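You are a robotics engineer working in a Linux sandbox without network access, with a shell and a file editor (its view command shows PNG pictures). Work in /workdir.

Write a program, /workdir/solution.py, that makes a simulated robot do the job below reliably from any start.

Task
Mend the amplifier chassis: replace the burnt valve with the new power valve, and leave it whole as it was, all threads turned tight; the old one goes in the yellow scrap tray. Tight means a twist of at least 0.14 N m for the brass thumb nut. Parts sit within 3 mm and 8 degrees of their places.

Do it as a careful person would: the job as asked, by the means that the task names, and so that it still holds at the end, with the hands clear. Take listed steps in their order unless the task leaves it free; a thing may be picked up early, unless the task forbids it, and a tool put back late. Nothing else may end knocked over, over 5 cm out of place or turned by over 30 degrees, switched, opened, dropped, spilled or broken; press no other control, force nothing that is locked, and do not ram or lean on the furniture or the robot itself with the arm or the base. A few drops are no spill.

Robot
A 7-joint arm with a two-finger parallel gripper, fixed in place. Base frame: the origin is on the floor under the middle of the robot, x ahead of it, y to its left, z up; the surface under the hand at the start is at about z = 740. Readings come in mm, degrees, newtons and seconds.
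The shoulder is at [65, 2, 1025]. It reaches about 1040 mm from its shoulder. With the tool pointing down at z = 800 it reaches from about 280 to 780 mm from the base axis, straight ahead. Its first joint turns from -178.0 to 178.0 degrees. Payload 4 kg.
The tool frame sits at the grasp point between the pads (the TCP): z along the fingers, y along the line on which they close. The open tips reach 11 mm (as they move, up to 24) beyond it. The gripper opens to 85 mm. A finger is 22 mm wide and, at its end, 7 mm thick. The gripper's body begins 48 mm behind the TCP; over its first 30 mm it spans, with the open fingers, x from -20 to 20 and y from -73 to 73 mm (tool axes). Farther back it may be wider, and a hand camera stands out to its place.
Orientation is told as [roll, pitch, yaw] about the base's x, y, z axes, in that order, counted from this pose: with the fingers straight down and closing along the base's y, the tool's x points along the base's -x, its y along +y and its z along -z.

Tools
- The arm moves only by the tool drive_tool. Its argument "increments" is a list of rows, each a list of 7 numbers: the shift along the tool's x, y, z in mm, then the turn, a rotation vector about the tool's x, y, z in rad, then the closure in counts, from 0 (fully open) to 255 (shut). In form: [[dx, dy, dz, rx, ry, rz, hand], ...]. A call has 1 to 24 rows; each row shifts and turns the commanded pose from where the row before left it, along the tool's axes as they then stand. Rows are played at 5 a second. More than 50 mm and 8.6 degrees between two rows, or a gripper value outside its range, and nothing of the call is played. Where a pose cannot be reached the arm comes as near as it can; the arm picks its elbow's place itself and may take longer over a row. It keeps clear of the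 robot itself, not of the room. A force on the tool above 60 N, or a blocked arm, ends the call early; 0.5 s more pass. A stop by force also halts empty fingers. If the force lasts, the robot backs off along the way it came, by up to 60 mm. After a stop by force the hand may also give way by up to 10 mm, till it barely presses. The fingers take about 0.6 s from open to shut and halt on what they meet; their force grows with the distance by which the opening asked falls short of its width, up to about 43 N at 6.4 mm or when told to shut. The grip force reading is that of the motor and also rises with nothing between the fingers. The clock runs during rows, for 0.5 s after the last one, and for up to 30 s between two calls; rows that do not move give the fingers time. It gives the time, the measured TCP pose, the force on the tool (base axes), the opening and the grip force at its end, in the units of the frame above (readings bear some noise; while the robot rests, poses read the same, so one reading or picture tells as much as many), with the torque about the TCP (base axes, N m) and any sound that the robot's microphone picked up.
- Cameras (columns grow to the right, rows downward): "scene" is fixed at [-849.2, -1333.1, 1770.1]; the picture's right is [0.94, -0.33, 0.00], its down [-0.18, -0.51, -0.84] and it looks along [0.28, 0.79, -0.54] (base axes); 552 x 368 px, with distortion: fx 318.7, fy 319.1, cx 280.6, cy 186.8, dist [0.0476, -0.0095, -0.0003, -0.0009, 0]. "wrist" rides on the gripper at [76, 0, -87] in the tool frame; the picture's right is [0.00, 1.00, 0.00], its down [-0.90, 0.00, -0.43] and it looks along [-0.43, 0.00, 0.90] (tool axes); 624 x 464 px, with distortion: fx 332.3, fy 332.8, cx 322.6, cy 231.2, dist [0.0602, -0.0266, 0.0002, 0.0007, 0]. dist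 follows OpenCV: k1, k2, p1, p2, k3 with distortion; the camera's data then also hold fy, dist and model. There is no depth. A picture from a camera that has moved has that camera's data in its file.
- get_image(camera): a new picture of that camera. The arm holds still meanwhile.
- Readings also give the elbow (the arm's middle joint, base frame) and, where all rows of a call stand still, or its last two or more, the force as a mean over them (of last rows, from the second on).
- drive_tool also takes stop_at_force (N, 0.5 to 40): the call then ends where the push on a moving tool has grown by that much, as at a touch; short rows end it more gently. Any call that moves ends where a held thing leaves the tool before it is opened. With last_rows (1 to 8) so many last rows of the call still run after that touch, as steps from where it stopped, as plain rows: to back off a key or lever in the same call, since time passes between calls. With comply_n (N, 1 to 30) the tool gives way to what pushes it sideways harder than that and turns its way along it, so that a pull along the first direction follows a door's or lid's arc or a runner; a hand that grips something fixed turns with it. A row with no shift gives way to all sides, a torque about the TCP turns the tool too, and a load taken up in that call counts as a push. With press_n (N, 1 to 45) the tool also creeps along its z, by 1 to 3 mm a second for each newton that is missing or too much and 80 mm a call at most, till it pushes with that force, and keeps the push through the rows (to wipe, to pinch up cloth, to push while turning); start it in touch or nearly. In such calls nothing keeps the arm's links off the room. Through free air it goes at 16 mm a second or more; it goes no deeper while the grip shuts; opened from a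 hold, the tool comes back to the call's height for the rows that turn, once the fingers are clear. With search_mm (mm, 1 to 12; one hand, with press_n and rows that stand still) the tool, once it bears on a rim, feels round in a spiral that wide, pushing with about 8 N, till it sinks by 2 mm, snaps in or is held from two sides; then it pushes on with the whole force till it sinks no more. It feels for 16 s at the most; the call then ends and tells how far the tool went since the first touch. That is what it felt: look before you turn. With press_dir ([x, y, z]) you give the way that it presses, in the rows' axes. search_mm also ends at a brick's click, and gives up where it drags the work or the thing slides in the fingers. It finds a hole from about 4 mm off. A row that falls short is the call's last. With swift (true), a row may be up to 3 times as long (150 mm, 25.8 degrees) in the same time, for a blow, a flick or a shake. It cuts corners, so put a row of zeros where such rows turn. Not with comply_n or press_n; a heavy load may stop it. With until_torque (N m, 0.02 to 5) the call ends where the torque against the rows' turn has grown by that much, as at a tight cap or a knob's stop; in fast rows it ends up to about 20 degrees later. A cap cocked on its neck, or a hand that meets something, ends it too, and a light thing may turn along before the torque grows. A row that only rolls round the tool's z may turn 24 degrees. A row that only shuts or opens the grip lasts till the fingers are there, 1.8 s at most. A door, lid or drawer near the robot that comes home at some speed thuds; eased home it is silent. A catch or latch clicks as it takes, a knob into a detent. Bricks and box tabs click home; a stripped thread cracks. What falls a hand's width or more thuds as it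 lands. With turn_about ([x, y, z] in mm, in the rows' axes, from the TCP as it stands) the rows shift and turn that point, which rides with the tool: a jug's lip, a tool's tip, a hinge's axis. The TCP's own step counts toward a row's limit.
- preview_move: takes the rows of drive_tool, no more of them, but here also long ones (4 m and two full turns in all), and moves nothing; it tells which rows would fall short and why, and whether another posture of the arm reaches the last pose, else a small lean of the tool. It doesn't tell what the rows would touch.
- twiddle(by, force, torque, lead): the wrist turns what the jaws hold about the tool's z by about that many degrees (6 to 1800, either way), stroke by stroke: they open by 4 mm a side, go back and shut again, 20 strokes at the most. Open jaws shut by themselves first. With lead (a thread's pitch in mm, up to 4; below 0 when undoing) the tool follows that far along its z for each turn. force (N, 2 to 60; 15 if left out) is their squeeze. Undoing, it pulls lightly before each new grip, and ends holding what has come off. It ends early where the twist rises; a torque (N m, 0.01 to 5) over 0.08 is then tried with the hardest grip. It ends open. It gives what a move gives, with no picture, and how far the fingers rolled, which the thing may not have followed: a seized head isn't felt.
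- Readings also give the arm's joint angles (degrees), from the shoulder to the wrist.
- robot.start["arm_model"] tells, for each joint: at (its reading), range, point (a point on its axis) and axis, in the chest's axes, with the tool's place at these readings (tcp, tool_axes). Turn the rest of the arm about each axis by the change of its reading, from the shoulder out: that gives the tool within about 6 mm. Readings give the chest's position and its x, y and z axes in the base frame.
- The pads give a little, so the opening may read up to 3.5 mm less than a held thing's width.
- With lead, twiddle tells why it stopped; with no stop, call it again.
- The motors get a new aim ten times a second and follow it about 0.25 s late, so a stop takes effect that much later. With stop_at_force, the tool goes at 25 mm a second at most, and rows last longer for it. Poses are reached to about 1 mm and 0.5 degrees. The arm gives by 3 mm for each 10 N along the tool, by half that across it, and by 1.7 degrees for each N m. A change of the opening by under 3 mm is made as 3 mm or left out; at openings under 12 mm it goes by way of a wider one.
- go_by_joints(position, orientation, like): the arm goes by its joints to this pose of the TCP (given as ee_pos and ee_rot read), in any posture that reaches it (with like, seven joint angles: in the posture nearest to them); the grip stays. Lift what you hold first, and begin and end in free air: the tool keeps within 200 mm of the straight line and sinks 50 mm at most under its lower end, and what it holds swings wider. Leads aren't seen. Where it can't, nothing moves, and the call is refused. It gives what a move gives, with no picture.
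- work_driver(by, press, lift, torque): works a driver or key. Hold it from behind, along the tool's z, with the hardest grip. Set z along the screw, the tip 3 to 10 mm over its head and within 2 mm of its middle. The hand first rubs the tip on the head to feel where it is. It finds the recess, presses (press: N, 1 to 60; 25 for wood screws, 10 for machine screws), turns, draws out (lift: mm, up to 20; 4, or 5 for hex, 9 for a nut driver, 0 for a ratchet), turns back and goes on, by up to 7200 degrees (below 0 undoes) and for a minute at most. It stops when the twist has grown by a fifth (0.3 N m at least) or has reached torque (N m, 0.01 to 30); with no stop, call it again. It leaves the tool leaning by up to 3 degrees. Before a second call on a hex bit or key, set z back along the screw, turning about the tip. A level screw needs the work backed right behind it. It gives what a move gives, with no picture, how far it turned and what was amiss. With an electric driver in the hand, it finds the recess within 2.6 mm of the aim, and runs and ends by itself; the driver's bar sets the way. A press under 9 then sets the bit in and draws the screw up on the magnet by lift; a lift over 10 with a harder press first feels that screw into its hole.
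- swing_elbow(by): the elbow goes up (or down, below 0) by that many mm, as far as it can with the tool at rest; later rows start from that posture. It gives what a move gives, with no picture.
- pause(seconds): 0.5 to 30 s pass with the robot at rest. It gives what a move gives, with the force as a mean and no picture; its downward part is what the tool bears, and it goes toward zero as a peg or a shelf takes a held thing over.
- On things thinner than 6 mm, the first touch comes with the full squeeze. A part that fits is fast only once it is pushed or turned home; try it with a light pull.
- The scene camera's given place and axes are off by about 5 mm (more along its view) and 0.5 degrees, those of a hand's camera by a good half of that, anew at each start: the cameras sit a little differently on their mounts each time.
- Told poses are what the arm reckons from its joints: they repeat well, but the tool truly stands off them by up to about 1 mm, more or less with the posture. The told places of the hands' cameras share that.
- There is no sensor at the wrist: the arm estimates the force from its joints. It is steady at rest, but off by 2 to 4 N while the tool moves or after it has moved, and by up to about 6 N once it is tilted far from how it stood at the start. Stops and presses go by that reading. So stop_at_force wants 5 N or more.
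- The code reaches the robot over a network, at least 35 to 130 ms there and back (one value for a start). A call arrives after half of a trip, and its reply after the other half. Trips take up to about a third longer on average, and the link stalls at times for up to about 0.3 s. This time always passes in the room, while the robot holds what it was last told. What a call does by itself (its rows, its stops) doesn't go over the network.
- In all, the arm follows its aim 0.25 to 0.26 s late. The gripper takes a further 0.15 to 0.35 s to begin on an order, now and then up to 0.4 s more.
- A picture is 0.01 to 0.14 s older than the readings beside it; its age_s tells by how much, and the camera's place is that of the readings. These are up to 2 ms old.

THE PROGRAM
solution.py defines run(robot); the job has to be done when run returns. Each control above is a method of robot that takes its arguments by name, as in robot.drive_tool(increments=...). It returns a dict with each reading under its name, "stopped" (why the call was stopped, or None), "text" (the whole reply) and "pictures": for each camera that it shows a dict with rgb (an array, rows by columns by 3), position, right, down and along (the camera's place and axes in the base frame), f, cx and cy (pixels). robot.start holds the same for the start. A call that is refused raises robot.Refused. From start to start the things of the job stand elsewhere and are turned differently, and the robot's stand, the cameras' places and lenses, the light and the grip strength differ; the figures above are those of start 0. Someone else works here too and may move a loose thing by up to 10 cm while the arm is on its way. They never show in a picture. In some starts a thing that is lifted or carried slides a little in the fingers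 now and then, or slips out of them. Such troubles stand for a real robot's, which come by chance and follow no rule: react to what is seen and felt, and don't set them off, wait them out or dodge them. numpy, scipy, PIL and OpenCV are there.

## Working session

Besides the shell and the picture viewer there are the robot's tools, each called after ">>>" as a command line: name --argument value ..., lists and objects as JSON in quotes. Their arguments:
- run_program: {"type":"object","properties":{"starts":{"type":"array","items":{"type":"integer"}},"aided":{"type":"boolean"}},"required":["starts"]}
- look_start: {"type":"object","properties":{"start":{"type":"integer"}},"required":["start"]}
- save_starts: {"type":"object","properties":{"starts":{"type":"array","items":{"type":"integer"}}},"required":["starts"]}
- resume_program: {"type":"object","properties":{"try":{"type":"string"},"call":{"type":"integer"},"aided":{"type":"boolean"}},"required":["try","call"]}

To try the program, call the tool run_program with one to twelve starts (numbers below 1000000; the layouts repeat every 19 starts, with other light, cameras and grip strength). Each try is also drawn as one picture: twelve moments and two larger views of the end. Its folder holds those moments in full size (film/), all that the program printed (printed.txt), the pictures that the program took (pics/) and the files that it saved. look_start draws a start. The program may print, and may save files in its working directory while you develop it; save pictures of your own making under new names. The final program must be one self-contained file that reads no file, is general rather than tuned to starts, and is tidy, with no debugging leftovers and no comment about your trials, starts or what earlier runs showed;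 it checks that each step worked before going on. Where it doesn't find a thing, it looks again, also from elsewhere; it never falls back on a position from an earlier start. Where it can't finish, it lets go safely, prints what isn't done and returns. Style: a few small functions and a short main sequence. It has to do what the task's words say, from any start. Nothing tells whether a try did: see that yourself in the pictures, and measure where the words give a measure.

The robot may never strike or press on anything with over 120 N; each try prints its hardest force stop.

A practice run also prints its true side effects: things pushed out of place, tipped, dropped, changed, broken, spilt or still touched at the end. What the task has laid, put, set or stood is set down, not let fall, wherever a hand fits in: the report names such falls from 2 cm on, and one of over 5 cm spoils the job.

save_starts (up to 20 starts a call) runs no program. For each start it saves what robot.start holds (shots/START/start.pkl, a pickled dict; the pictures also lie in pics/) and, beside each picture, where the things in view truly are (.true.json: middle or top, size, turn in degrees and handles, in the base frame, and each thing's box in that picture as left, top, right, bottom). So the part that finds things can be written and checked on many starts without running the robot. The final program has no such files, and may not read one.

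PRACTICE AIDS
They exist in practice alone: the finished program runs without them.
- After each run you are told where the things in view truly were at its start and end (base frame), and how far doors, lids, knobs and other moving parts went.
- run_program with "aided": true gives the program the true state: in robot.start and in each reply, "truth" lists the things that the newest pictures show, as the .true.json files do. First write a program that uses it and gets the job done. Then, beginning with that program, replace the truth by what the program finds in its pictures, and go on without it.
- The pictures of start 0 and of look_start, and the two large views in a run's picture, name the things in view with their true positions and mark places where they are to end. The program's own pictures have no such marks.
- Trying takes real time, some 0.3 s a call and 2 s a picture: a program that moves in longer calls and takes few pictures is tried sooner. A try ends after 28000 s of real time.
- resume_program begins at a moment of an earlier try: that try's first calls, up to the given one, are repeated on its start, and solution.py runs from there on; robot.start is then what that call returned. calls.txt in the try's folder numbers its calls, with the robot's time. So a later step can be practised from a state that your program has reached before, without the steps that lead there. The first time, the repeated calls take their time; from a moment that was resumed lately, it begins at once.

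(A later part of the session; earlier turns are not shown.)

```bash
cd /workdir && cat src/70_job.py && cat build.sh devtail.py dev_drop.py
```

```text
# ---------------------------------------------------------------- the new valve

def standing_grasps(sides):
    return [(abs(side) / 20 + abs(lean - 20) / 15 + (along - 54) / 8, valve_grasp(along, side, lean, 15))
            for side in sides for lean in (15, 20, 25, 35, 45) for along in (54, 58)]


def plugging_grasps(bench):
    """Grasps that show the camera the stripe and leave the hand room at the socket."""
    solids, grasps = chassis_solids(bench["chassis"]) + valve_solids(bench["good valve"]), []
    for cost, grasp in standing_grasps(range(-50, 51, 10)):
        tool = bench.socket() @ grasp
        room = min(clearance(pose, hand_points(OPENING["valve"]), solids) for pose in steps_between(tool, tool @ BACK, 14))
        if room > 2.5:
            grasps.append((cost + posture([raised(tool, 40), tool])[0] + 0.6 * max(0, 6 - room), grasp))
    return [(cost, grasp) for cost, grasp in grasps if np.isfinite(cost)]


def lying_grasps():
    """Grasps that stay just over the mat; the cheap ones come from the dome's side and can stand the valve up."""
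    fingers = hand_points(OPENING["valve"])
    for along, roll, lean, flip in product((10, 32, 38, 44, 50, 56, 62), (-25, -20, -10, 0, 10, 20, 25),
                                           (35, 45, 55, 72, 92, 104, 118, 130), (0, 180)):
        grasp = valve_grasp(along, roll - 90, lean, 0) @ turn("z", flip)
        depth = (place(LYING @ grasp, fingers)[:, 2].min() + RESTING["valve"] - 1.2) / (LYING @ grasp)[2, 2]
        if depth < fingertip(28) - 1.5:
            cost = abs(along - 48) / 10 + abs(roll) / 15 + abs(lean - 45) / 30 + max(0, depth - 18) / 2
            yield cost + (0 if stands_up(grasp) else 10), grasp @ shift(z=-depth)


def stands_up(grasp):
    """Whether a valve in this grasp can be set upright with the hand well over the bench."""
    return grasp[2, 2] < -0.55 and grasp[2, 0] < 0 and grasp[2, 3] > 40


def check_stripe(arm):
    """Measure how the upright valve sits in the fingers, with its stripe if that is in sight; gives the view."""
    view = check_load(arm)
    striped = with_stripe(view, arm.carried)
    if striped is not None:
        arm.hold(arm.load, striped)
    return view


def stand_in_block(arm, grasps):
    """Stand the held valve in its block, turned as far as the arm allows to where those grasps come easily."""
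    block = arm.bench["block"]
    places = [flat(*block[:2, 3], yaw, BLOCK_TOP) for yaw in range(0, 360, 10)]
    hover(arm, [(0, pose) for pose in places])
    check_stripe(arm)
    efforts = [(min(cost + arm.effort(pose @ grasp, "valve") for cost, grasp in grasps), pose) for pose in places]
    seat = hover(arm, [(min(cost + gap(pose, other)[1] / 4 for cost, other in efforts), pose) for pose in places])
    for _ in range(3):
        seen = BLOCK.sight(check_load(arm), block, 12)
        arm.bench["block"] = block = block if seen is None else seen
        seat[:2, 3] = block[:2, 3]
        if lower(arm, seat, 18, 4):
            return arm.release()
        arm.move(arm.carrying(raised(seat, 40)), 5)
    raise Failed("the new valve does not go into its block")


def ready_spare(arm):
    """Get the new valve to stand in its block so that it can be taken for the socket; gives the grasps for that."""
    grasps = plugging_grasps(arm.bench)
    for _ in range(8):
        if not arm.load:
            find_spare(arm)
            if not is_upright(arm.bench["new valve"]):
                take(arm, "new valve", lying_grasps())
            elif plan_grasp(arm, "new valve", grasps) is None:
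                take(arm, "new valve", standing_grasps(range(-180, 180, 10)))
            else:
                return grasps
        if stands_up(inv(arm.held)):
            stand_in_block(arm, grasps)
        else:
            park(arm)
    raise Failed("the new valve could not be set upright")


def plug_in(arm):
    """Push the held valve into the socket, stripe to the front and a little to the back so that its key clears."""
    socket = arm.bench.socket()
    hover(arm, [(0, socket)])
    for aside in ((0, 0.8), (0, 1.8), (1, 0.8), (-1, 0.8), (0, -0.2), (0, 0.8, 3), (0, 0.8, -3)):
        seat = SOCKET.sight(check_stripe(arm), socket, 10)
        if seat is None:
            raise Failed("the socket is not where it should be")
        touch_down(arm, seat @ flat(*aside), 17)
        if height_over(arm, seat) < 12.5:
            arm.press(25)
        if height_over(arm, seat) < 2.5:
            check_load(arm)
            arm.settle(arm.carrying(flat(*seat[:2, 3], yaw_of(arm.carried), arm.carried[2, 3])))
            return arm.release()
        arm.move(raised(arm.pose, 40 - height_over(arm, seat)), 4)
    raise Failed("the new valve does not go into its socket")


def fit_spare(arm):
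    """Plug the new valve into the free socket and leave it standing straight."""
    if arm.load or not is_mounted(arm.bench["new valve"]):
        take(arm, "new valve", ready_spare(arm))
        plug_in(arm)
    straighten(arm, arm.bench.socket())


def straighten(arm, socket):
    """Check that the new valve stands home and upright in its socket; if not, take hold again and push it so."""
    for _ in range(3):
        views = [arm.view_of(place(socket, (0, 0, 40)), 170, 35, yaw_of(socket) + side) for side in (50, 130)]
        valve, quality = fit_pose(views, valve_outline, socket, (2, 2, 3, 3, 3, 0))
        if quality < 0.5:
            raise Failed("the new valve is not seen in its socket")
        arm.bench["new valve"] = valve
        if valve[2, 3] < SOCKET_TOP + 2 and valve[2, 2] > np.cos(np.radians(2.5)):
            return
        reach_for(arm, "new valve", standing_grasps(range(-90, 91, 10)))
        arm.grip(0)
        arm.hold("new valve", arm.bench["new valve"])
        arm.settle(arm.carrying(flat(*valve[:2, 3], yaw_of(socket), valve[2, 3])))
        arm.press(25)
        arm.release()


# ---------------------------------------------------------------- nuts, guard and the burnt valve

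def nut_grasp(nut, side):
    return shift(z=GRIP_HEIGHT["nut"]) @ hand(outward(nut) + side - yaw_of(nut))


def remove_nut(arm, name):
    """Undo a nut and park it."""
    bench = arm.bench
    if not arm.load and is_mounted(bench[name]):
        reach_for(arm, name, [(0, nut_grasp(bench[name], 60))])
        while bench[name][2, 3] < NUT_TOP + THREAD - PITCH:
            arm.spin(-1)
            bench[name] = raised(bench[name], PITCH * SWING / 360)
        if not any("come off" in arm.twiddle(-720) for _ in range(5)):
            raise Failed(f"the {name} does not come off")
        arm.opening = 0
        arm.hold(name, arm.pose @ inv(shift(z=NUT_HEIGHT) @ DOWN))
        lift(arm)
    if arm.load:
        park(arm)
    else:
        find_loose(arm, name)


def fit_nut(arm, name):
    """Put a nut on its stud and turn it tight."""
    bench = arm.bench
    if not arm.load and not is_mounted(bench[name]):
        find_loose(arm, name)
        take(arm, name, [(0, nut_grasp(bench[name], side)) for side in range(-180, 180, 15)])
    if arm.load:
        stud = bench.on_chassis(STUDS[name], NUT_TOP)
        seat = hover(arm, [(0, flat(*stud[:2, 3], yaw_of(hand(outward(stud) - 60) @ arm.held), NUT_TOP))], 45)
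        check_load(arm)
        if not lower(arm, raised(seat, THREAD), 13, 3):
            arm.move(raised(arm.pose, 30), 5)
            raise Failed(f"the {name} does not go onto its stud")
        bench[name], arm.load = flat(*arm.carried[:2, 3], 0, NUT_TOP + THREAD), None
        arm.grip(WIDTH["nut"] + 10)
        arm.settle(bench[name] @ nut_grasp(bench[name], -60))
    else:
        reach_for(arm, name, [(0, nut_grasp(bench[name], -60))])
    tighten(arm, name)


def tighten(arm, name):
    """Turn the nut between the fingers down until a further twist no longer moves it."""
    bench = arm.bench
    while bench[name][2, 3] > NUT_TOP + 1.2 * PITCH:
        arm.spin(1)
        bench[name] = raised(bench[name], -PITCH * SWING / 360)
    bench[name] = flat(*bench[name][:2, 3], 0, NUT_TOP)
    tight = False
    for _ in range(8):
        was_tight, tight = tight, "torque" in arm.twiddle(720, torque=TIGHT)
        if was_tight and tight and abs(arm.state["fingers rolled"]) < 90:
            return arm.draw_back()
        if arm.width < WIDTH["nut"] / 2:
            break
        arm.move(raised(arm.pose, NUT_TOP + GRIP_HEIGHT["nut"] - arm.pose[2, 3]))
    arm.draw_back()
    raise Failed(f"the {name} does not get tight")


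def guard_grasps(bench):
    seat = bench.on_chassis(0, GUARD_TOP)
    return [(posture([seat @ grasp])[0], grasp) for grasp in (shift(z=GRIP_HEIGHT["guard"]) @ hand(yaw) for yaw in (0, 180))]


def remove_guard(arm):
    if not arm.load and is_mounted(arm.bench["guard"]):
        take(arm, "guard", guard_grasps(arm.bench))
    if arm.load:
        park(arm)
    else:
        find_loose(arm, "guard")


def fit_guard(arm):
    bench = arm.bench
    if not arm.load:
        find_loose(arm, "guard")
        take(arm, "guard", guard_grasps(bench))
    seat = hover(arm, [(0, bench.on_chassis(0, GUARD_TOP))], 45)
    check_load(arm)
    if not lower(arm, seat, 22, 2.5):
        arm.move(raised(arm.pose, 30), 5)
        raise Failed("the guard does not go onto its studs")
    arm.release()


def tray_places(arm):
    """Poses (cost, pose) for the held valve on the tray's floor, level or with its dome a little raised."""
    tray = arm.bench["tray"]
    for yaw, slope in product(range(0, 360, 10), (0, 10, 20)):
        height = TRAY_FLOOR + RESTING["valve"] + 0.55 * slope
        pose = laid(arm, flat(*tray[:2, 3], yaw_of(tray) + yaw, height) @ turn("y", -slope))
        if clearance(pose, POINTS["valve"], tray_solids(tray)[1:]) > 4:
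            yield slope / 5, pose


def is_scrapped(arm):
    """Look whether the burnt valve lies in the tray."""
    bench = arm.bench
    find_loose(arm, "burnt valve")
    ends = place(inv(bench["tray"]) @ bench["burnt valve"], [(0, 0, 0), (0, 0, 64)])
    return np.all(np.abs(ends[:, :2]) < (60, 45))


def scrap_burnt_valve(arm):
    """Pull the burnt valve and lay it in the tray."""
    bench = arm.bench
    if not arm.load:
        find_loose(arm, "tray")
        if is_mounted(bench["burnt valve"]):
            take(arm, "burnt valve", [(abs(side) / 60 + (45 - lean) / 5, valve_grasp(along, side, lean, 15))
                                      for side in range(-180, 180, 10) for lean in (25, 35, 45) for along in (52, 56)])
        elif is_scrapped(arm):
            return
        else:
            take(arm, "burnt valve", lying_grasps())
    check_load(arm)
    find_loose(arm, "tray")
    put_down(arm, tray_places(arm))
    if not is_scrapped(arm):
        raise Failed("the burnt valve is not in the tray")


# ---------------------------------------------------------------- the job

def attempt(arm, step):
    """Do a step; if it fails, look where the chassis is now and go on from the state reached."""
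    for left in range(3, -1, -1):
        try:
            return step(arm)
        except (Failed, arm.robot.Refused) as failure:
            print(f"Trouble: {failure}.")
            if not left:
                raise
        if step is not survey:
            with suppress(Failed):
                find_chassis(arm)


def hands_clear(arm):
    """Set down what is held and go up."""
    if arm.load:
        park(arm)
    arm.go_up()
    arm.move(raised(arm.pose, 40))


def run(robot):
    arm = Arm(robot, Bench())
    steps = [("find the things", survey),
             ("stand the new valve ready", ready_spare),
             *[(f"take off the {name}", partial(remove_nut, name=name)) for name in STUDS],
             ("take off the guard", remove_guard),
             ("find the burnt valve", tell_valves_apart),
             ("put the burnt valve in the tray", scrap_burnt_valve),
             ("plug in the new valve", fit_spare),
             ("put the guard back", fit_guard),
             *[(f"tighten the {name}", partial(fit_nut, name=name)) for name in STUDS]]
    try:
        while steps:
            attempt(arm, steps[0][1])
            del steps[0]
        print("The amplifier is mended.")
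    except (Failed, robot.Refused):
        print("Not done: " + "; ".join(task for task, _ in steps) + ".")
    with suppress(Failed, robot.Refused):
        hands_clear(arm)
#!/bin/bash
# build.sh [extra files]  -> solution.py
cd /workdir; cat src/[0-9]*.py "$@" > solution.py; python3 -m py_compile solution.py


# ---- development logging
import pickle as _pk, sys as _sys, time as _time
np.set_printoptions(precision=2,suppress=True,linewidth=200)
_look=Arm.look; _note=Arm.note; _N=[0]; _T=[None]; _L=open('log.txt','w',buffering=1)
_W0=_time.time()
def log(*a): print(*a,file=_L)
def _chain(n=4):
    f=_sys._getframe(2); out=[]
    while f and len(out)<n:
        if f.f_code.co_name not in ('<lambda>','run','_look2','_note2','_run_code','<module>','<listcomp>','attempt','main') and not f.f_code.co_name.startswith('_'): out.append(f.f_code.co_name)
        f=f.f_back
    return '<'.join(out)
def _look2(self,past_load=False):
    r=self.robot.get_image(camera='wrist'); pic=r['pictures']['wrist']; _T[0]=r.get('truth')
    tag=_chain()
    _pk.dump(dict(pic={k:v for k,v in pic.items()},tool=self.pose,w=self.width,mount=self.mount,truth=_T[0],tag=tag,bench=dict(self.bench),load=self.load,held=self.held),open(f'v{_N[0]:03d}.pkl','wb'))
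    log(f'  [look {_N[0]}] {tag}'); _N[0]+=1
    b=[list(product(*zip(low,high))) for low,high in finger_boxes(self.width)]+(self.load_points() if past_load else [])
    return View(pic,self.mount,[place(self.pose,p) for p in b])
def _note2(self,r):
    keys=('time_s','ee_pos','ee_rot','contact_force','torque','gripper_width','grip_force','joint angles','elbow','chest','joints allow','mean force')
    extra=' | '.join(l[:160] for l in r['text'].split('\n') if not l.startswith(keys))
    log('    t%.0f'%r['time_s'],'W%.0f'%(_time.time()-_W0),_chain(3),r['ee_pos'],r['ee_rot'],'F',r['contact_force'],'Tz',r['torque'][2],'w',r['gripper_width'],'q',np.int32(r['joint angles']).tolist(),extra)
    return _note(self,r)
Arm.look=_look2; Arm.note=_note2
def truth(name):
    return [t for t in (_T[0] or []) if name in t['name']]
def tr(name):
    for t in truth(name): log('      TRUE',t['name'],t.get('centre',t.get('top')),t.get('yaw'),t.get('tilt'))
def xyz(p): return None if p is None else '%.1f %.1f %.1f yaw %.1f z-axis %s'%(*p[:3,3],yaw_of(p),p[:3,2].round(3))


# ---- experiment: drop things on their way and record how they land
import random as _rnd
FUSE=[None]
class Dropped(Exception): pass
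_move,_bj=Arm.move,Arm.by_joints
def _let_fall(self,rows):
    name=self.load; pose=self.carried; self.load=None
    self.note(self.robot.drive_tool(increments=rows))
    self.aim=self.pose; FUSE[0]=None; self.bench[name]=fallen(name,self.pose@self.held)
    log('DROP',name,'from',place(inv(self.bench['chassis']),(self.pose@self.held)[:3,3]).round())
    self.grip(0)
    raise Dropped(name)
def _move2(self,pose,step=35,**o):
    if not self.load or FUSE[0] is None: return _move(self,pose,step,**o)
    way=steps_between(self.aim,pose,step); rows=[]
    for k,(a,b) in enumerate(zip(way,way[1:])):
        FUSE[0]-=max(gap(a@self.held,b@self.held)[0],gap(a,b)[1])
        if FUSE[0]<=0 and k<20:
            self.opening0=self.opening
            rows=[self.row(inv(c)@d) for c,d in zip(way[:k],way[1:k+1])]; self.opening=self.width+9
            rows+=[self.row(inv(c)@d) for c,d in zip(way[k:k+2],way[k+1:k+3])]+[self.row()]*2
            _let_fall(self,rows)
    return _move(self,pose,step,**o)
def _bj2(self,pose,q,splits=2):
    if not self.load or FUSE[0] is None or splits==0: return _bj(self,pose,q,splits)
    far=max(gap(self.carried,pose@self.held)[0],gap(self.pose,pose)[1])
    if FUSE[0]<far:
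        qq=self.joints+(q-self.joints)*max(FUSE[0],0)/far; FUSE[0]=None
        _bj(self,tool_pose(qq),qq); self.opening=self.width+9; _let_fall(self,[self.row()]*3)
    FUSE[0]-=far
    return _bj(self,pose,q,splits)
Arm.move,Arm.by_joints=_move2,_bj2
TN={'nut':'brass thumb nut','guard':'red valve guard','new valve':'power valve','burnt valve':'burnt valve'}
def true_of(arm,name):
    ts=[t for t in _T[0] or [] if t['name']==TN.get(name,TN.get(kind_of(name)))]
    others=[p for n,p in arm.bench.items() if n!=name and kind_of(n)==kind_of(name) and 'burnt' not in n and 'burnt' not in name]
    ts=[t for t in ts if all(norm(np.array(t['centre'])[:2]-p[:2,3])>9 for p in others)]
    return min(ts,key=lambda t:norm(np.array(t['centre'])[:2]-arm.bench[name][:2,3])) if ts else None
def record(arm,name):
    arm.grip(40); last=arm.bench.pop(name)
    arm.move(raised(arm.pose,30))
    for k,(target,dist) in enumerate(((last[:3,3],400),(arm.bench['board'][:3,3],560))):
        arm.bench.pop(name,None); arm.view_of(target,dist); arm.bench[name]=last; t=true_of(arm,name)
        if t: break
    if t is None: log('LANDED',name,'not seen'); return None
    c=np.array(t['centre'],float)
    log('LANDED',name,'chassis',place(inv(arm.bench['chassis']),c).round(),'board',place(inv(arm.bench['board']),c).round(),'tilt',t['tilt'],'z',t['foot_top_z'],'yaw',t['yaw'],'view',_N[0])
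    arm.bench[name]=fallen(name,flat(*c[:2],t['yaw'])); arm.bench[name][2,3]+=c[2]-(MAT+{'nut':6.5,'guard':8.5,'valve':15}[kind_of(name)])
    d={'nut':180,'guard':280,'valve':220}[kind_of(name)]
    with suppress(Failed):
        arm.view_of(c,d); arm.view_of(c,d,30)
    return t
def carry_and_drop(arm,name,places):
    target=min(places,key=lambda o:o[0])[1]; c=arm.carried
    L=max(0,CLEAR_HEIGHT+15-c[2,3])+norm(c[:2,3]-target[:2,3])+max(0,CLEAR_HEIGHT+15-target[2,3]-30)
    FUSE[0]=_rnd.uniform(0,L)
    try:
        hover(arm,places,30); FUSE[0]=0; arm.move(raised(arm.aim,-4))
    except Dropped: return record(arm,name)
    finally: FUSE[0]=None
def drag_test(arm,name):
    b=arm.bench; find_loose(arm,name); t0=true_of(arm,name); thing=b[name]; arm.grip(0)
    top=place(thing,(0,0,40))+(0,0,14) if kind_of(name)=='valve' else thing[:3,3]
    across=bearing(thing[:2,2])+90 if kind_of(name)=='valve' else yaw_of(thing)+90
    opts=[]
    for a in (0,180,45,135,225,315):
        d=40*np.array([np.cos(np.radians(across+a)),np.sin(np.radians(across+a)),0])
        room=clearance(shift(*d)@thing,POINTS[kind_of(name)],b.solids(name)[1:])
        if room<3 or place(inv(b['board']),top+d)[1]<-110: continue
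        for y in (0,180):
            p=shift(*top)@shift(z=24.4)@hand(across+y)
            opts.append((a%180/20,[raised(p,20),p,shift(*d)@p]))
    poses=arm.choose(opts,2,name)
    if poses is None: return log('DRAG none')
    arm.travel(*poses); arm.move(raised(poses[1],-4),2,stop_at_force=6)
    d=poses[2][:3,3]-poses[1][:3,3]; f=_rnd.choice((5,10))
    arm.move(shift(*d)@arm.pose,4,press_n=f); arm.aim=arm.pose
    arm.move(raised(arm.pose,30),10); arm.view_of(top+d,220); t1=true_of(arm,name)
    log('DRAG',name,'N',f,'asked',d.round(),'got',t1 and np.array(t1['centre'])-t0['centre'],t1 and (t0['yaw'],t1['yaw'],t1['tilt']))
    b[name]=shift(*d)@thing
def _spin(self,sense):
    roll,lead=turn("z",sense*SWING/10),shift(z=sense*PITCH*SWING/360)
    self.note(self.robot.drive_tool(increments=[self.row(step,0) for step in [np.eye(4)]+[roll]*10])) if False else None
    r=self.robot.drive_tool(increments=[self.row(step,0) for step in [np.eye(4)]+[roll]*10]); log('   SPIN torque',r['torque'],r['contact_force'],r['gripper_width'],r['grip_force'],r['ee_rot'])
    self.aim=self.aim@lead
    self.note(self.robot.drive_tool(increments=[self.row(step) for step in [np.eye(4),lead]+[inv(roll)]*10]))
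Arm.spin=_spin
def spots(arm,kind):
    return [(c,laid(arm,s) if kind=='valve' else s) for c,s in free_spots(arm,kind)]
def flat_on_mat(t,kind): return t and t['foot_top_z'][0]<752 and t['foot_top_z'][0]>748 and (t['tilt']<5 if kind!='valve' else abs(t['tilt']-90)<5)
def run(robot):
    _rnd.seed(str(robot.start['ee_pos'])+str(robot.start['pictures']['wrist']['f']))
    arm=Arm(robot,Bench()); b=arm.bench; attempt(arm,survey); find_spare(arm); find_loose(arm,'tray')
    def guarded(f,*a):
        try: f(*a)
        except Failed as e:
            log('FAILED',f.__name__,a,e); FUSE[0]=None
            if arm.load:
                with suppress(Failed): park(arm)
    def nut(name):
        reach_for(arm,name,[(0,nut_grasp(b[name],60))])
        while b[name][2,3]<NUT_TOP+THREAD-PITCH:
            arm.spin(-1); b[name]=raised(b[name],PITCH*SWING/360)
        arm.look(); log('NUT after spins',true_of(arm,name))
        if not any("come off" in arm.twiddle(-720) for _ in range(7)): raise Failed('stuck')
        arm.opening=0; arm.hold(name,arm.pose@inv(shift(z=NUT_HEIGHT)@DOWN)); lift(arm)
        t=carry_and_drop(arm,name,spots(arm,'nut'))
        for k in range(2):
            if not flat_on_mat(t,'nut'): return
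            find_loose(arm,name); take(arm,name,[(0,nut_grasp(b[name],side)) for side in range(-180,180,15)])
            stud=b.on_chassis(STUDS[name],NUT_TOP+THREAD)
            t=carry_and_drop(arm,name,[(0,flat(*stud[:2,3],yaw_of(hand(outward(stud)-60)@arm.held),stud[2,3]))])
        if flat_on_mat(t,'nut') and name=='left nut': drag_test(arm,name)
    def guard():
        take(arm,'guard',guard_grasps(b)); t=carry_and_drop(arm,'guard',spots(arm,'guard'))
        for k in range(3):
            if not flat_on_mat(t,'guard'): return
            if k==0: drag_test(arm,'guard')
            find_loose(arm,'guard'); take(arm,'guard',guard_grasps(b))
            t=carry_and_drop(arm,'guard',[(0,b.on_chassis(0,GUARD_TOP))])
    def burnt():
        take(arm,"burnt valve",[(abs(side)/60+(45-lean)/5,valve_grasp(along,side,lean,15)) for side in range(-180,180,10) for lean in (25,35,45) for along in (52,56)])
        t=carry_and_drop(arm,'burnt valve',list(tray_places(arm)))
        if flat_on_mat(t,'valve'): drag_test(arm,'burnt valve')
    def new():
        take(arm,'new valve',ready_spare(arm)); carry_and_drop(arm,'new valve',[(0,b.socket())])
    for name in STUDS: guarded(nut,name)
    guarded(guard); guarded(burnt); guarded(new)
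    arm.go_up()
```

```bash
cd /workdir && cat landed.py ev.py edit.py dev.py && grep -h "LANDED\|^DROP" runs/021_*/log.txt | cut -c1-170
```

```text
from ev import *
import re
def landed(runs='021*'):
    for f in sorted(glob.glob(f'/workdir/runs/{runs}/log.txt')):
        run=f.split('/')[-2]
        for l in open(f):
            m=re.match(r'LANDED (.*?) chassis \[(.*?)\] board \[(.*?)\] tilt (\S+) z (\[.*?\]) yaw (\S+) view (\d+)',l)
            if m:
                i=int(m[7]); vs=[]
                for k in (i-1,i,i+1):
                    try: d=pickle.load(open(f'/workdir/runs/{run}/v{k:03d}.pkl','rb'))
                    except: continue
                    if 'record' in d['tag']:
                        v=View(d['pic'],d['mount'],d['tool'],d['w']); v.raw=d['pic']['rgb']; v.truth=d['truth']; v.d=d; v.id=f'{run[9:]}:{k}'; vs.append(v)
                c=place(vs[0].d['bench']['chassis'],np.array(m[2].split(),float))
                yield m[1],c,float(m[4]),float(m[6]),vs
if __name__=='__main__':
    ims=[]
    for name,c,tilt,yaw,vs in landed():
        if re.search(sys.argv[1],name) and eval(sys.argv[2]) and c[2]>700 and len(vs)==3:
            r=float(sys.argv[3])
            for v in vs[1:]:
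                p=v.pixels(c); k=r*332/norm(v.camera[:3,3]-c)
                M=np.array([[125/k,0,125-p[0]*125/k],[0,125/k,125-p[1]*125/k]])
                im=cv2.warpAffine(np.uint8(v.raw)[...,::-1],M,(250,250),flags=cv2.INTER_CUBIC); cv2.putText(im,f'{v.id} t{tilt:.0f}',(3,15),0,.5,(0,255,255),1); ims.append(im)
    sheet(ims,6)
import sys,time
from dev import *
def views(pat,runs='0*'):
    import re
    for f in sorted(glob.glob(f'/workdir/runs/{runs}/v[0-9][0-9][0-9].pkl')):
        d=pickle.load(open(f,'rb'))
        if 'bench' in d and re.search(pat,d['tag']):
            v=View(d['pic'],d['mount'],d['tool'],d['w'],[place(d['tool']@d['held'],POINTS[kind_of(d['load'])])] if d['load'] and d['tag'].startswith('view_of') else ()); v.raw=d['pic']['rgb']; v.truth=d['truth'] or []; v.d=d; v.id=f.split('/')[-2]+':'+f[-7:-4]
            yield v
def tr(v,name,near=None):
    t=[t for t in v.truth if t['name']==name]
    if near is not None: t.sort(key=lambda t:norm(np.array(t.get('centre') or t.get('top'))[:2]-near[:2]))
    return t[0] if t else None
def true_chassis(v):
    t=tr(v,'amplifier chassis')
    return None if t is None else flat(*t['centre'][:2],t['yaw'],PLATE)@shift(0,-22.3)
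def sub(p,a,b,n=1):
    p=F.get(p,p); s=open(p).read(); assert a in s,(p,a); open(p,'w').write(s.replace(a,b) if n==0 else s.replace(a,b,n))
def cut(p,a,b,new):
    p=F.get(p,p); s=open(p).read(); i=s.index(a); j=s.index(b,i) if b else len(s); open(p,'w').write(s[:i]+new+s[j:])
F=dict(B='src/10_base.py',R='src/20_hand.py',P='src/25_parts.py',V='src/30_view.py',A='src/40_arm.py',F='src/50_find.py',H='src/60_handle.py',J='src/70_job.py')
import pickle,glob
exec(''.join(open(f).read() for f in sorted(glob.glob('/workdir/src/[0-9]*.py'))))
_View=View
def View(pic,mount,tool,w,extra=()):
    v=_View(pic,mount,[place(tool,list(product(*zip(a,b)))) for a,b in finger_boxes(w)]+list(extra)); v.tool=tool; return v
np.set_printoptions(precision=2,suppress=True,linewidth=160)
def tool_of(p,r):
    T=shift(*p); T[:3,:3]=Rotation.from_euler('xyz',r,degrees=True).as_matrix(); return T@DOWN
def old(run,i,mount=np.zeros(6),w=85.3):
    p,r,pic,tr=pickle.load(open(f'/workdir/runs/{run}/v{i:02d}.pkl','rb'))
    v=View(pic,mount,tool_of(p,r),w); v.raw=pic['rgb']; return v
def draw(v,curves,sc=3,crop=None,col=(0,255,0),raw=True,pad=25,size=None):
    px=[v.pixels(c) for c in curves]
    im=np.uint8(v.raw if raw else np.nan_to_num(v.rgb,nan=255))[...,::-1]
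    if crop is None:
        a=np.vstack(px); crop=(*np.maximum(a.min(0)-pad,0).astype(int),*np.minimum(a.max(0)+pad,(624,464)).astype(int))
    x0,y0,x1,y1=crop
    if x1<=x0 or y1<=y0: x0,y0,x1,y1=0,0,624,464
    if size: sc=size/max(x1-x0,y1-y0)
    im=cv2.resize(im[y0:y1,x0:x1],None,fx=sc,fy=sc,interpolation=cv2.INTER_CUBIC)
    for p in px:
        for q in ((p-(x0,y0)+.5)*sc-.5): cv2.circle(im,(int(q[0]*8),int(q[1]*8)),8,col,-1,cv2.LINE_AA,3)
    return im
def sheet(ims,cols,out='/workdir/pics/a.png'):
    h=max(i.shape[0] for i in ims);w=max(i.shape[1] for i in ims)
    W=np.zeros((h*((len(ims)+cols-1)//cols),w*cols,3),np.uint8)
    for k,i in enumerate(ims): W[k//cols*h:k//cols*h+i.shape[0],k%cols*w:k%cols*w+i.shape[1]]=i
    cv2.imwrite(out,W)
from truths import things
def shot(i):
    s=pickle.load(open(f'/workdir/shots/{i}/start.pkl','rb')); pic=s['pictures']['wrist']
    v=View(pic,np.zeros(6),tool_of(s['ee_pos'],s['ee_rot']),s['gripper_width']); v.raw=pic['rgb']; return v
def true_board(i):
    tr,y=things(i%19)['yellow scrap tray inside'][0]
    return flat(*tr[:2],y)@shift(-222,75)
def load(run,i,mount=None):
    d=pickle.load(open(glob.glob(f'/workdir/runs/{run}*')[0]+f'/v{i:03d}.pkl','rb')) if '_' not in run else pickle.load(open(f'/workdir/runs/{run}/v{i:03d}.pkl','rb'))
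    v=View(d['pic'],d['mount'] if mount is None else mount,d['tool'],d['w']); v.raw=d['pic']['rgb']; v.truth=d['truth']; v.tag=d['tag']; v.w=d['w']; return v
def nviews(run): return len(glob.glob(f'/workdir/runs/{run}/v[0-9][0-9][0-9].pkl'))
def plot(x,ys,w=450,h=200,ymax=255,xr=None):
    im=np.full((h,w,3),255,np.uint8); xr=xr or (x.min(),x.max())
    ys=np.asarray(ys).reshape(len(x),-1)
    for k in range(ys.shape[1]):
        ok=np.isfinite(ys[:,k]); cv2.polylines(im,[np.int32(np.c_[(x[ok]-xr[0])/(xr[1]-xr[0])*w,h-ys[ok,k]/ymax*h])],False,[(0,0,255),(0,160,0),(255,0,0),(0,0,0)][k%4])
    return im
DROP left nut from [-106.  -42.  140.]
LANDED left nut chassis [-81. -12.  95.] board [-150.  -10.  150.] tilt 0 z [893.0, 906.0] yaw 3.0 view 17
DROP right nut from [177. -59. -16.]
LANDED right nut chassis [177. -59. -49.] board [100. -90.   6.] tilt 0 z [750.0, 763.0] yaw -122.0 view 22
DROP right nut from [123. -29. 141.]
LANDED right nut chassis [210. -75. -45.] board [ 131. -110.   10.] tilt 90 z [746.0, 775.0] yaw 83.0 view 27
DROP guard from [-71. -71. 145.]
LANDED guard chassis [ -59. -115.  -46.] board [-141. -114.    9.] tilt 180 z [750.0, 767.0] yaw -37.0 view 31
DROP burnt valve from [238. -94.  75.]
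LANDED burnt valve chassis [  99.  429. -790.] board [  87.  405. -735.] tilt 92 z [-2.0, 33.0] yaw 7.0 view 35
DROP new valve from [28. -0. 35.]
LANDED new valve chassis [ -2634.  -9374. -60832.] board [ -3903.  -8957. -60777.] tilt 151 z [-60075.0, -59980.0] yaw -173.0 view 44
DROP left nut from [-26.  67. 127.]
LANDED left nut chassis [-29.  48.   7.] board [-128.   10.   62.] tilt 0 z [806.0, 819.0] yaw -154.0 view 13
DROP right nut from [121. 130. 141.]
LANDED right nut chassis [117. 120. -49.] board [ 33. -15.   6.] tilt 0 z [750.0, 763.0] yaw -162.0 view 18
DROP guard from [ 63. 209.  -8.]
LANDED guard chassis [ 64. 210. -46.] board [42. 89.  9.] tilt 0 z [750.0, 767.0] yaw -90.0 view 23
DROP burnt valve from [283.  42. 162.]
LANDED burnt valve chassis [  23.  545. -790.] board [ 199.  388. -735.] tilt 92 z [-5.0, 35.0] yaw 58.0 view 31
DROP new valve from [ 84. 173. 155.]
LANDED new valve chassis [ 34. 131. -40.] board [-28.  42.  15.] tilt 92 z [746.0, 785.0] yaw -18.0 view 34
DROP left nut from [-165.  -50.  228.]
LANDED left nut chassis [-163.  190.  -55.] board [-120.  175.    0.] tilt 90 z [736.0, 765.0] yaw 102.0 view 15
DROP right nut from [-57.  16. 140.]
LANDED right nut chassis [-28.  13.  95.] board [-37. -31. 150.] tilt 0 z [893.0, 906.0] yaw 15.0 view 20
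DROP guard from [-216.    4.   23.]
LANDED guard chassis [-217.    5.  -46.] board [-221.   11.    9.] tilt 0 z [750.0, 767.0] yaw -90.0 view 24
DROP burnt valve from [29. -0. 86.]
LANDED burnt valve chassis [54. 23. 16.] board [ 45. -44.  71.] tilt 92 z [799.0, 843.0] yaw -106.0 view 32
DROP left nut from [-12.  74. 129.]
LANDED left nut chassis [-12.  74.  63.] board [-93.  41. 118.] tilt 0 z [862.0, 875.0] yaw -160.0 view 13
DROP right nut from [ 87.  46. 146.]
LANDED right nut not seen
DROP guard from [ -0.  -1. 146.]
LANDED guard chassis [ 1. -0. 80.] board [-111.  -32.  135.] tilt 0 z [876.0, 893.0] yaw -158.0 view 21
DROP right nut from [-164.  -88.   50.]
LANDED right nut chassis [-165.  -89.  -49.] board [-201.  -91.    6.] tilt 0 z [750.0, 763.0] yaw -133.0 view 17
DROP guard from [-149.   29.  145.]
LANDED guard chassis [-214.   -9.  -46.] board [-245.   -9.    9.] tilt 180 z [750.0, 767.0] yaw 145.0 view 23
DROP burnt valve from [ 31.  -2. 149.]
LANDED burnt valve chassis [64. 20. 18.] board [34.  5. 73.] tilt 95 z [797.0, 849.0] yaw 143.0 view 27
DROP new valve from [211.  57. 111.]
LANDED new valve chassis [211.  59.   7.] board [183.  36.  62.] tilt 0 z [767.0, 857.0] yaw 135.0 view 40
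DROP left nut from [  -4. -120.   19.]
LANDED left nut chassis [  -5. -119.  -49.] board [-40. -89.   6.] tilt 0 z [750.0, 763.0] yaw -17.0 view 13
DROP left nut from [-33. -83. 146.]
LANDED left nut chassis [-73. -66. -49.] board [-110.  -40.    6.] tilt 0 z [750.0, 763.0] yaw -115.0 view 18
DROP right nut from [  75. -123.  142.]
LANDED right nut chassis [  76. -124.  -49.] board [ 41. -91.   6.] tilt 0 z [750.0, 763.0] yaw -155.0 view 24
DROP right nut from [ 72. -31. 141.]
LANDED right nut chassis [ 72. -35.   7.] board [32. -2. 62.] tilt 0 z [806.0, 819.0] yaw -152.0 view 29
DROP guard from [  56. -122.   -8.]
LANDED guard chassis [  56. -123.  -46.] board [ 21. -91.   9.] tilt 0 z [750.0, 767.0] yaw 180.0 view 33
DROP burnt valve from [ 25.   5. 237.]
LANDED burnt valve chassis [ 57. -76. -40.] board [ 20. -44.  15.] tilt 92 z [748.0, 782.0] yaw -162.0 view 38
DROP new valve from [ 28.  -1. 142.]
LANDED new valve chassis [ 6. -2. 49.] board [-35.  28. 104.] tilt 16 z [805.0, 903.0] yaw 165.0 view 43
DROP left nut from [-169.   64.  141.]
LANDED left nut chassis [-161.   62.  -49.] board [-163.  -83.    6.] tilt 0 z [750.0, 763.0] yaw -49.0 view 17
DROP right nut from [ 20.  40. 139.]
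LANDED right nut chassis [60.  4. 98.] board [ 40.  21. 153.] tilt 37 z [889.0, 916.0] yaw 7.0 view 23
DROP guard from [-121.  154.  144.]
LANDED guard chassis [-170.  160.  -46.] board [-235.  -17.    9.] tilt 180 z [750.0, 767.0] yaw -147.0 view 27
DROP burnt valve from [ 25. 138. 145.]
LANDED burnt valve chassis [ 37. 210. -43.] board [-115.  159.   12.] tilt 105 z [734.0, 791.0] yaw 112.0 view 31
DROP left nut from [ -2.   1. 233.]
LANDED left nut chassis [-0. 47.  7.] board [-21. -30.  62.] tilt 180 z [806.0, 819.0] yaw -101.0 view 15
DROP right nut from [113.  -8. 219.]
LANDED right nut chassis [158.  53. -46.] board [136. -10.   9.] tilt 47 z [744.0, 774.0] yaw -124.0 view 20
DROP guard from [ 93. 179.  -8.]
LANDED guard chassis [ 94. 178. -46.] board [ 61. 108.   9.] tilt 0 z [750.0, 767.0] yaw -49.0 view 24
DROP burnt valve from [ 28.  -6. 142.]
LANDED burnt valve chassis [ -5374.  -8628. -60835.] board [ -4644.  -9128. -60780.] tilt 168 z [-60078.0, -59983.0] yaw -47.0 view 35
DROP new valve from [166. 101. 139.]
LANDED new valve chassis [145.  44. -28.] board [124. -21.  27.] tilt 114 z [741.0, 814.0] yaw 125.0 view 44
DROP right nut from [  78. -116.   20.]
LANDED right nut chassis [  77. -116.  -49.] board [ 59. -90.   6.] tilt 0 z [750.0, 763.0] yaw -12.0 view 17
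DROP right nut from [ 70.   0. 141.]
LANDED right nut chassis [31. 46. 11.] board [-64.  25.  66.] tilt 90 z [802.0, 831.0] yaw 33.0 view 22
DROP guard from [ 91. -63. 144.]
LANDED guard chassis [ 97. -66.  11.] board [ 51. -38.  66.] tilt 85 z [749.0, 884.0] yaw -93.0 view 26
DROP burnt valve from [ 21. -15. 120.]
LANDED burnt valve chassis [ 16. -76. -21.] board [-14. -88.  34.] tilt 128 z [738.0, 829.0] yaw -20.0 view 30
DROP left nut from [-63.  13. 205.]
LANDED left nut chassis [-43.  48.  10.] board [-117.  -30.   65.] tilt 47 z [800.0, 830.0] yaw 131.0 view 15
DROP right nut from [ 79.  11. 198.]
LANDED right nut chassis [365. 141. -56.] board [257. 157.  -1.] tilt 47 z [734.0, 764.0] yaw -8.0 view 20
DROP guard from [ -1.   1. 145.]
LANDED guard chassis [ 0. -0. 80.] board [-64. -67. 135.] tilt 0 z [876.0, 893.0] yaw -28.0 view 24
DROP left nut from [ 32. -87. 131.]
LANDED left nut chassis [ 31. -87. -49.] board [ -7. -66.   6.] tilt 0 z [750.0, 763.0] yaw -83.0 view 15
DROP left nut from [-12. -44. 141.]
LANDED left nut not seen
DROP right nut from [ 139. -104.  -12.]
LANDED right nut chassis [ 137. -103.  -49.] board [ 98. -49.   6.] tilt 0 z [750.0, 763.0] yaw 97.0 view 24
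DROP right nut from [ 70.   0. 133.]
LANDED right nut chassis [ 68.   1. 101.] board [  2.  29. 156.] tilt 0 z [899.0, 912.0] yaw 131.0 view 29
DROP guard from [  69. -125.   -8.]
LANDED guard chassis [  69. -123.  -46.] board [ 40. -88.   9.] tilt 0 z [750.0, 767.0] yaw -46.0 view 33
DROP burnt valve from [-16.  57. 120.]
LANDED burnt valve chassis [  6. -26.  16.] board [-49. -15.  71.] tilt 95 z [795.0, 846.0] yaw -25.0 view 40
DROP left nut from [-68.  13. 228.]
LANDED left nut chassis [-66.  15.  95.] board [-206.  -18.  150.] tilt 0 z [893.0, 906.0] yaw -112.0 view 15
DROP right nut from [209. -10.  19.]
LANDED right nut chassis [196. -16. -45.] board [ 46. -94.  10.] tilt 90 z [746.0, 775.0] yaw 151.0 view 20
DROP guard from [ -0.   1. 146.]
LANDED guard chassis [ 1. -0. 80.] board [-144.  -45.  135.] tilt 0 z [876.0, 893.0] yaw -143.0 view 24
```

```bash
cd /workdir && cat slips.py mock.py && python3 slips.py 2>&1 | tail -30 | cut -c1-220; ls runs | tail -50 | tr '\n' ' '; df -h . | tail -1
```

```text
import sys,re,glob
# prints where the width changed while carrying
for f in sorted(glob.glob(f'runs/{sys.argv[1]}/log.txt')):
    prev=None
    for l in open(f):
        m=re.match(r'\s+t(\d+) W(\d+) (\S+) \[(.*?)\] \[(.*?)\] F \[(.*?)\] Tz (\S+) w (\S+) q \[(.*?)\] ?(.*)',l)
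        if not m: continue
        w=float(m[8])
        if prev and not m[3].startswith(('grip','twiddle','spin')) and (abs(w-float(prev[8]))>1.2 or 'heard' in m[10] and not re.search('pop|snap',m[10]) or 'left the' in m[10]):
            print(f.split('/')[1],f't{prev[1]}-{m[1]}',m[3],prev[4],'->',m[4],'w',prev[8],'->',w,m[10][:200])
        prev=m
import sys,time,json
from dev import *
exec(compile(''.join(open(f).read() for f in sorted(glob.glob('/workdir/src/[0-9]*.py'))),'solution.py','exec'))
W={}
AX={1:-177,3:-5,6:120,8:-57,13:-1,16:5,17:-38}
def world(i,stripe=0,flipdome=0):
    t=things(i); b=true_board(i)
    if 'amplifier board' in t: c,y=t['amplifier board'][0]; b=flat(*c[:2],y)
    if i==6: b=flat(*place(flat(437,469,-47),(-200,-122,0))[:2],-47)
    b=raised(b,MAT); W.clear(); W['board']=b; W['block']=b@BLOCK_ON_BOARD
    c,y=t['red valve guard'][0]; W['chassis']=flat(*c[:2],y,PLATE)
    c,y=t['yellow scrap tray inside'][0]; W['tray']=flat(*c[:2],y,770)
    c,y=t['spare'][0]
    W['new valve']=flat(*W['block'][:2,3],y,BLOCK_TOP) if c[2]>780 else flat(*c[:2],AX.get(i,y+85+190*flipdome),765.1)@LYING@turn('z',stripe)
class Robot:
    class Refused(Exception): pass
    def __init__(s,i):
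        st=pickle.load(open(f'shots/{i}/start.pkl','rb')); s.start=st; s.cmd=tool_of(st['ee_pos'],st['ee_rot']); s.w=85.3; s.q=np.array(st['joint angles']); s.t=0; s.n=0; s.shut=21
    def reply(s,stopped=None,**k):
        s.n+=1
        return dict(ee_pos=s.cmd[:3,3].tolist(),ee_rot=Rotation.from_matrix((s.cmd@DOWN)[:3,:3]).as_euler('xyz',degrees=True),gripper_width=s.w,stopped=stopped,**{'joint angles':s.q,'fingers rolled':10},**k)
    def drive_tool(s,increments,stop_at_force=None,**o):
        assert len(increments)<=24; json.dumps(increments)
        for r in increments:
            assert norm(r[:3])<=50 and (np.degrees(norm(r[3:6]))<=8.6 or (norm(r[:5])<1e-9 and np.degrees(abs(r[5]))<=24)) and 0<=r[6]<=255,r
            new=s.cmd@twist(np.r_[r[:3],np.degrees(r[3:6])])
            qs=joint_angles([new],np.arange(-60,61,10))[:,0]; ok=np.all((qs>JOINT_LOW)&(qs<JOINT_HIGH),axis=1)
            if not ok.any(): print('   SHORT',new[:3,3]); return s.reply('fell short')
            d=np.where(ok,np.abs(np.nan_to_num(qs)-s.q).max(1),1e9)
            if d.min()>60: print('   JUMP',s.q,qs[d.argmin()])
            s.q=qs[d.argmin()]; s.cmd=new; s.t+=.2
            s.w=85.3*(1-r[6]/255) if r[6]<255 else s.shut
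        s.t+=.5
        if stop_at_force and ARM.load: s.cmd=raised(s.cmd,3)
        return s.reply()
    def go_by_joints(s,position,orientation,like):
        json.dumps([position,orientation,like])
        s.cmd=tool_of(position,orientation); s.t+=np.abs(s.q-like).max()/20+.5; s.q=np.array(like); return s.reply()
    def twiddle(s,by,**o):
        json.dumps([by,o]); s.t+=25; s.w=21 if by<0 else 31
        return s.reply('it has come off' if by<0 else 'the torque')
class V:
    def __init__(s,arm): s.camera=arm.pose@CAMERA
Arm.look=lambda self,past_load=False:V(self)
_hold,_rel,_reach=Arm.hold,Arm.release,reach_for
HELD=[None]
def hold(self,name,pose):
    if name=='new valve' and self.load is None: HELD[0]=inv(self.pose)@W[name]
    _hold(self,name,pose)
def rel(self):
    n=self.load
    if n=='new valve': W[n]=self.pose@HELD[0]
    p=place(inv(W['board']),self.carried[:3,3]); OUT.append(f'put {n.split()[0]}({p[0]:.0f},{p[1]:.0f})t{np.degrees(np.arccos(-self.pose[2,2])):.0f}')
    _rel(self)
def reach_for(arm,name,grasps):
    arm.robot.shut=WIDTH[kind_of(name)]; _reach(arm,name,grasps)
    if 'valve' in name:
        g=inv(arm.bench[name])@arm.pose; OUT.append(f'take {name.split()[0]} lean{np.degrees(np.arccos(-g[2,2])):.0f} tilt{np.degrees(np.arccos(-arm.pose[2,2])):.0f}')
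Arm.hold,Arm.release=hold,rel
def find(arm,kind,guess,plausible=lambda p:True):
    arm.view_of(guess[:3,3],kind.distance)
    if kind is SPARE: v=W['new valve']; guess=flat(*place(v,(0,0,31))[:2],bearing(v[:2,2]),765.1)
    if not plausible(guess): print('   IMPLAUSIBLE',kind.name)
    return guess
def sight(view,name,pose,held=False):
    if name=='new valve' and not held and is_upright(pose) and not is_upright(W[name]): raise Failed('x')
    return pose
def with_stripe(view,valve):
    v=ARM.pose@HELD[0] if ARM.load else W['new valve']
    return flat(*valve[:2,3],yaw_of(v),valve[2,3]) if abs(wrap(bearing(place(inv(v),view.camera[:3,3]))+90))<65 else None
Kind.search=lambda self,view,guess,half:iter([(1,guess)])
Kind.sight=lambda self,view,guess,half,plausible=None:guess
def fit_pose(views,outline,guess,*a): return guess,1
def survey(arm):
    b=arm.bench; arm.view_of(W['board'][:3,3],560)
    for n in ('board','tray','block','chassis'): b[n]=W[n]
    b['new valve']=b['block']; b['guard']=b.on_chassis(0,GUARD_TOP); find(arm,CHASSIS,b['chassis'])
    near=min((b.on_chassis(x,NUT_TOP) for x in STUDS.values()),key=lambda p:norm(p[:2,3]))
    for side,height in ((60,140),(60,55),(-60,55),(-120,110)): arm.travel(shift(*near[:3,3])@shift(z=height)@hand(outward(near)+side))
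    b.update({name:b.on_chassis(x,NUT_TOP) for name,x in STUDS.items()})
    b['good valve'],b['burnt valve']=(b.on_chassis(x,SOCKET_TOP) for x in (-SOCKET_X,SOCKET_X))
def tell_valves_apart(arm): arm.view_of(arm.bench.on_chassis(0,GUARD_TOP)[:3,3],200)
_init=Arm.__init__
def init(self,*a):
    global ARM
    _init(self,*a); ARM=self
Arm.__init__=init
if __name__=='__main__':
  for a in sys.argv[1:]:
    i,stripe,fl=(list(map(int,a.split(',')))+[0,0])[:3]
    world(i,stripe,fl); r=Robot(i); OUT=[]; t0=time.time()
    try: run(r)
    except Failed as e: OUT.append('FAILED '+str(e))
    print(a,f'sim {r.t:.0f} calls {r.n} cpu {time.time()-t0:.0f}',' | '.join(OUT if len(OUT)<16 else OUT[:7]+OUT[-1:]),flush=True)
Traceback (most recent call last):
  File "/workdir/slips.py", line 3, in <module>
    for f in sorted(glob.glob(f'runs/{sys.argv[1]}/log.txt')):
                                      ~~~~~~~~^^^
IndexError: list index out of range
006_start0 007_start0 009_start1 009_start13 009_start16 009_start17 009_start3 009_start4 009_start6 009_start8 010_start0 011_start0 012_start0 013_start0 014_start0 015_start0 016_start0 017_start0 017_start8 018_start1 018_start13 018_start16 018_start17 018_start21 018_start4 019_start16 020_start116 020_start118 020_start119 020_start121 020_start123 020_start124 020_start125 020_start126 020_start128 020_start129 020_start130 020_start132 021_start126 021_start133 021_start134 021_start135 021_start136 021_start137 021_start138 021_start139 021_start141 021_start142 021_start144 021_start146 /dev/vda        252G  3.8G   78G   5% /
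```

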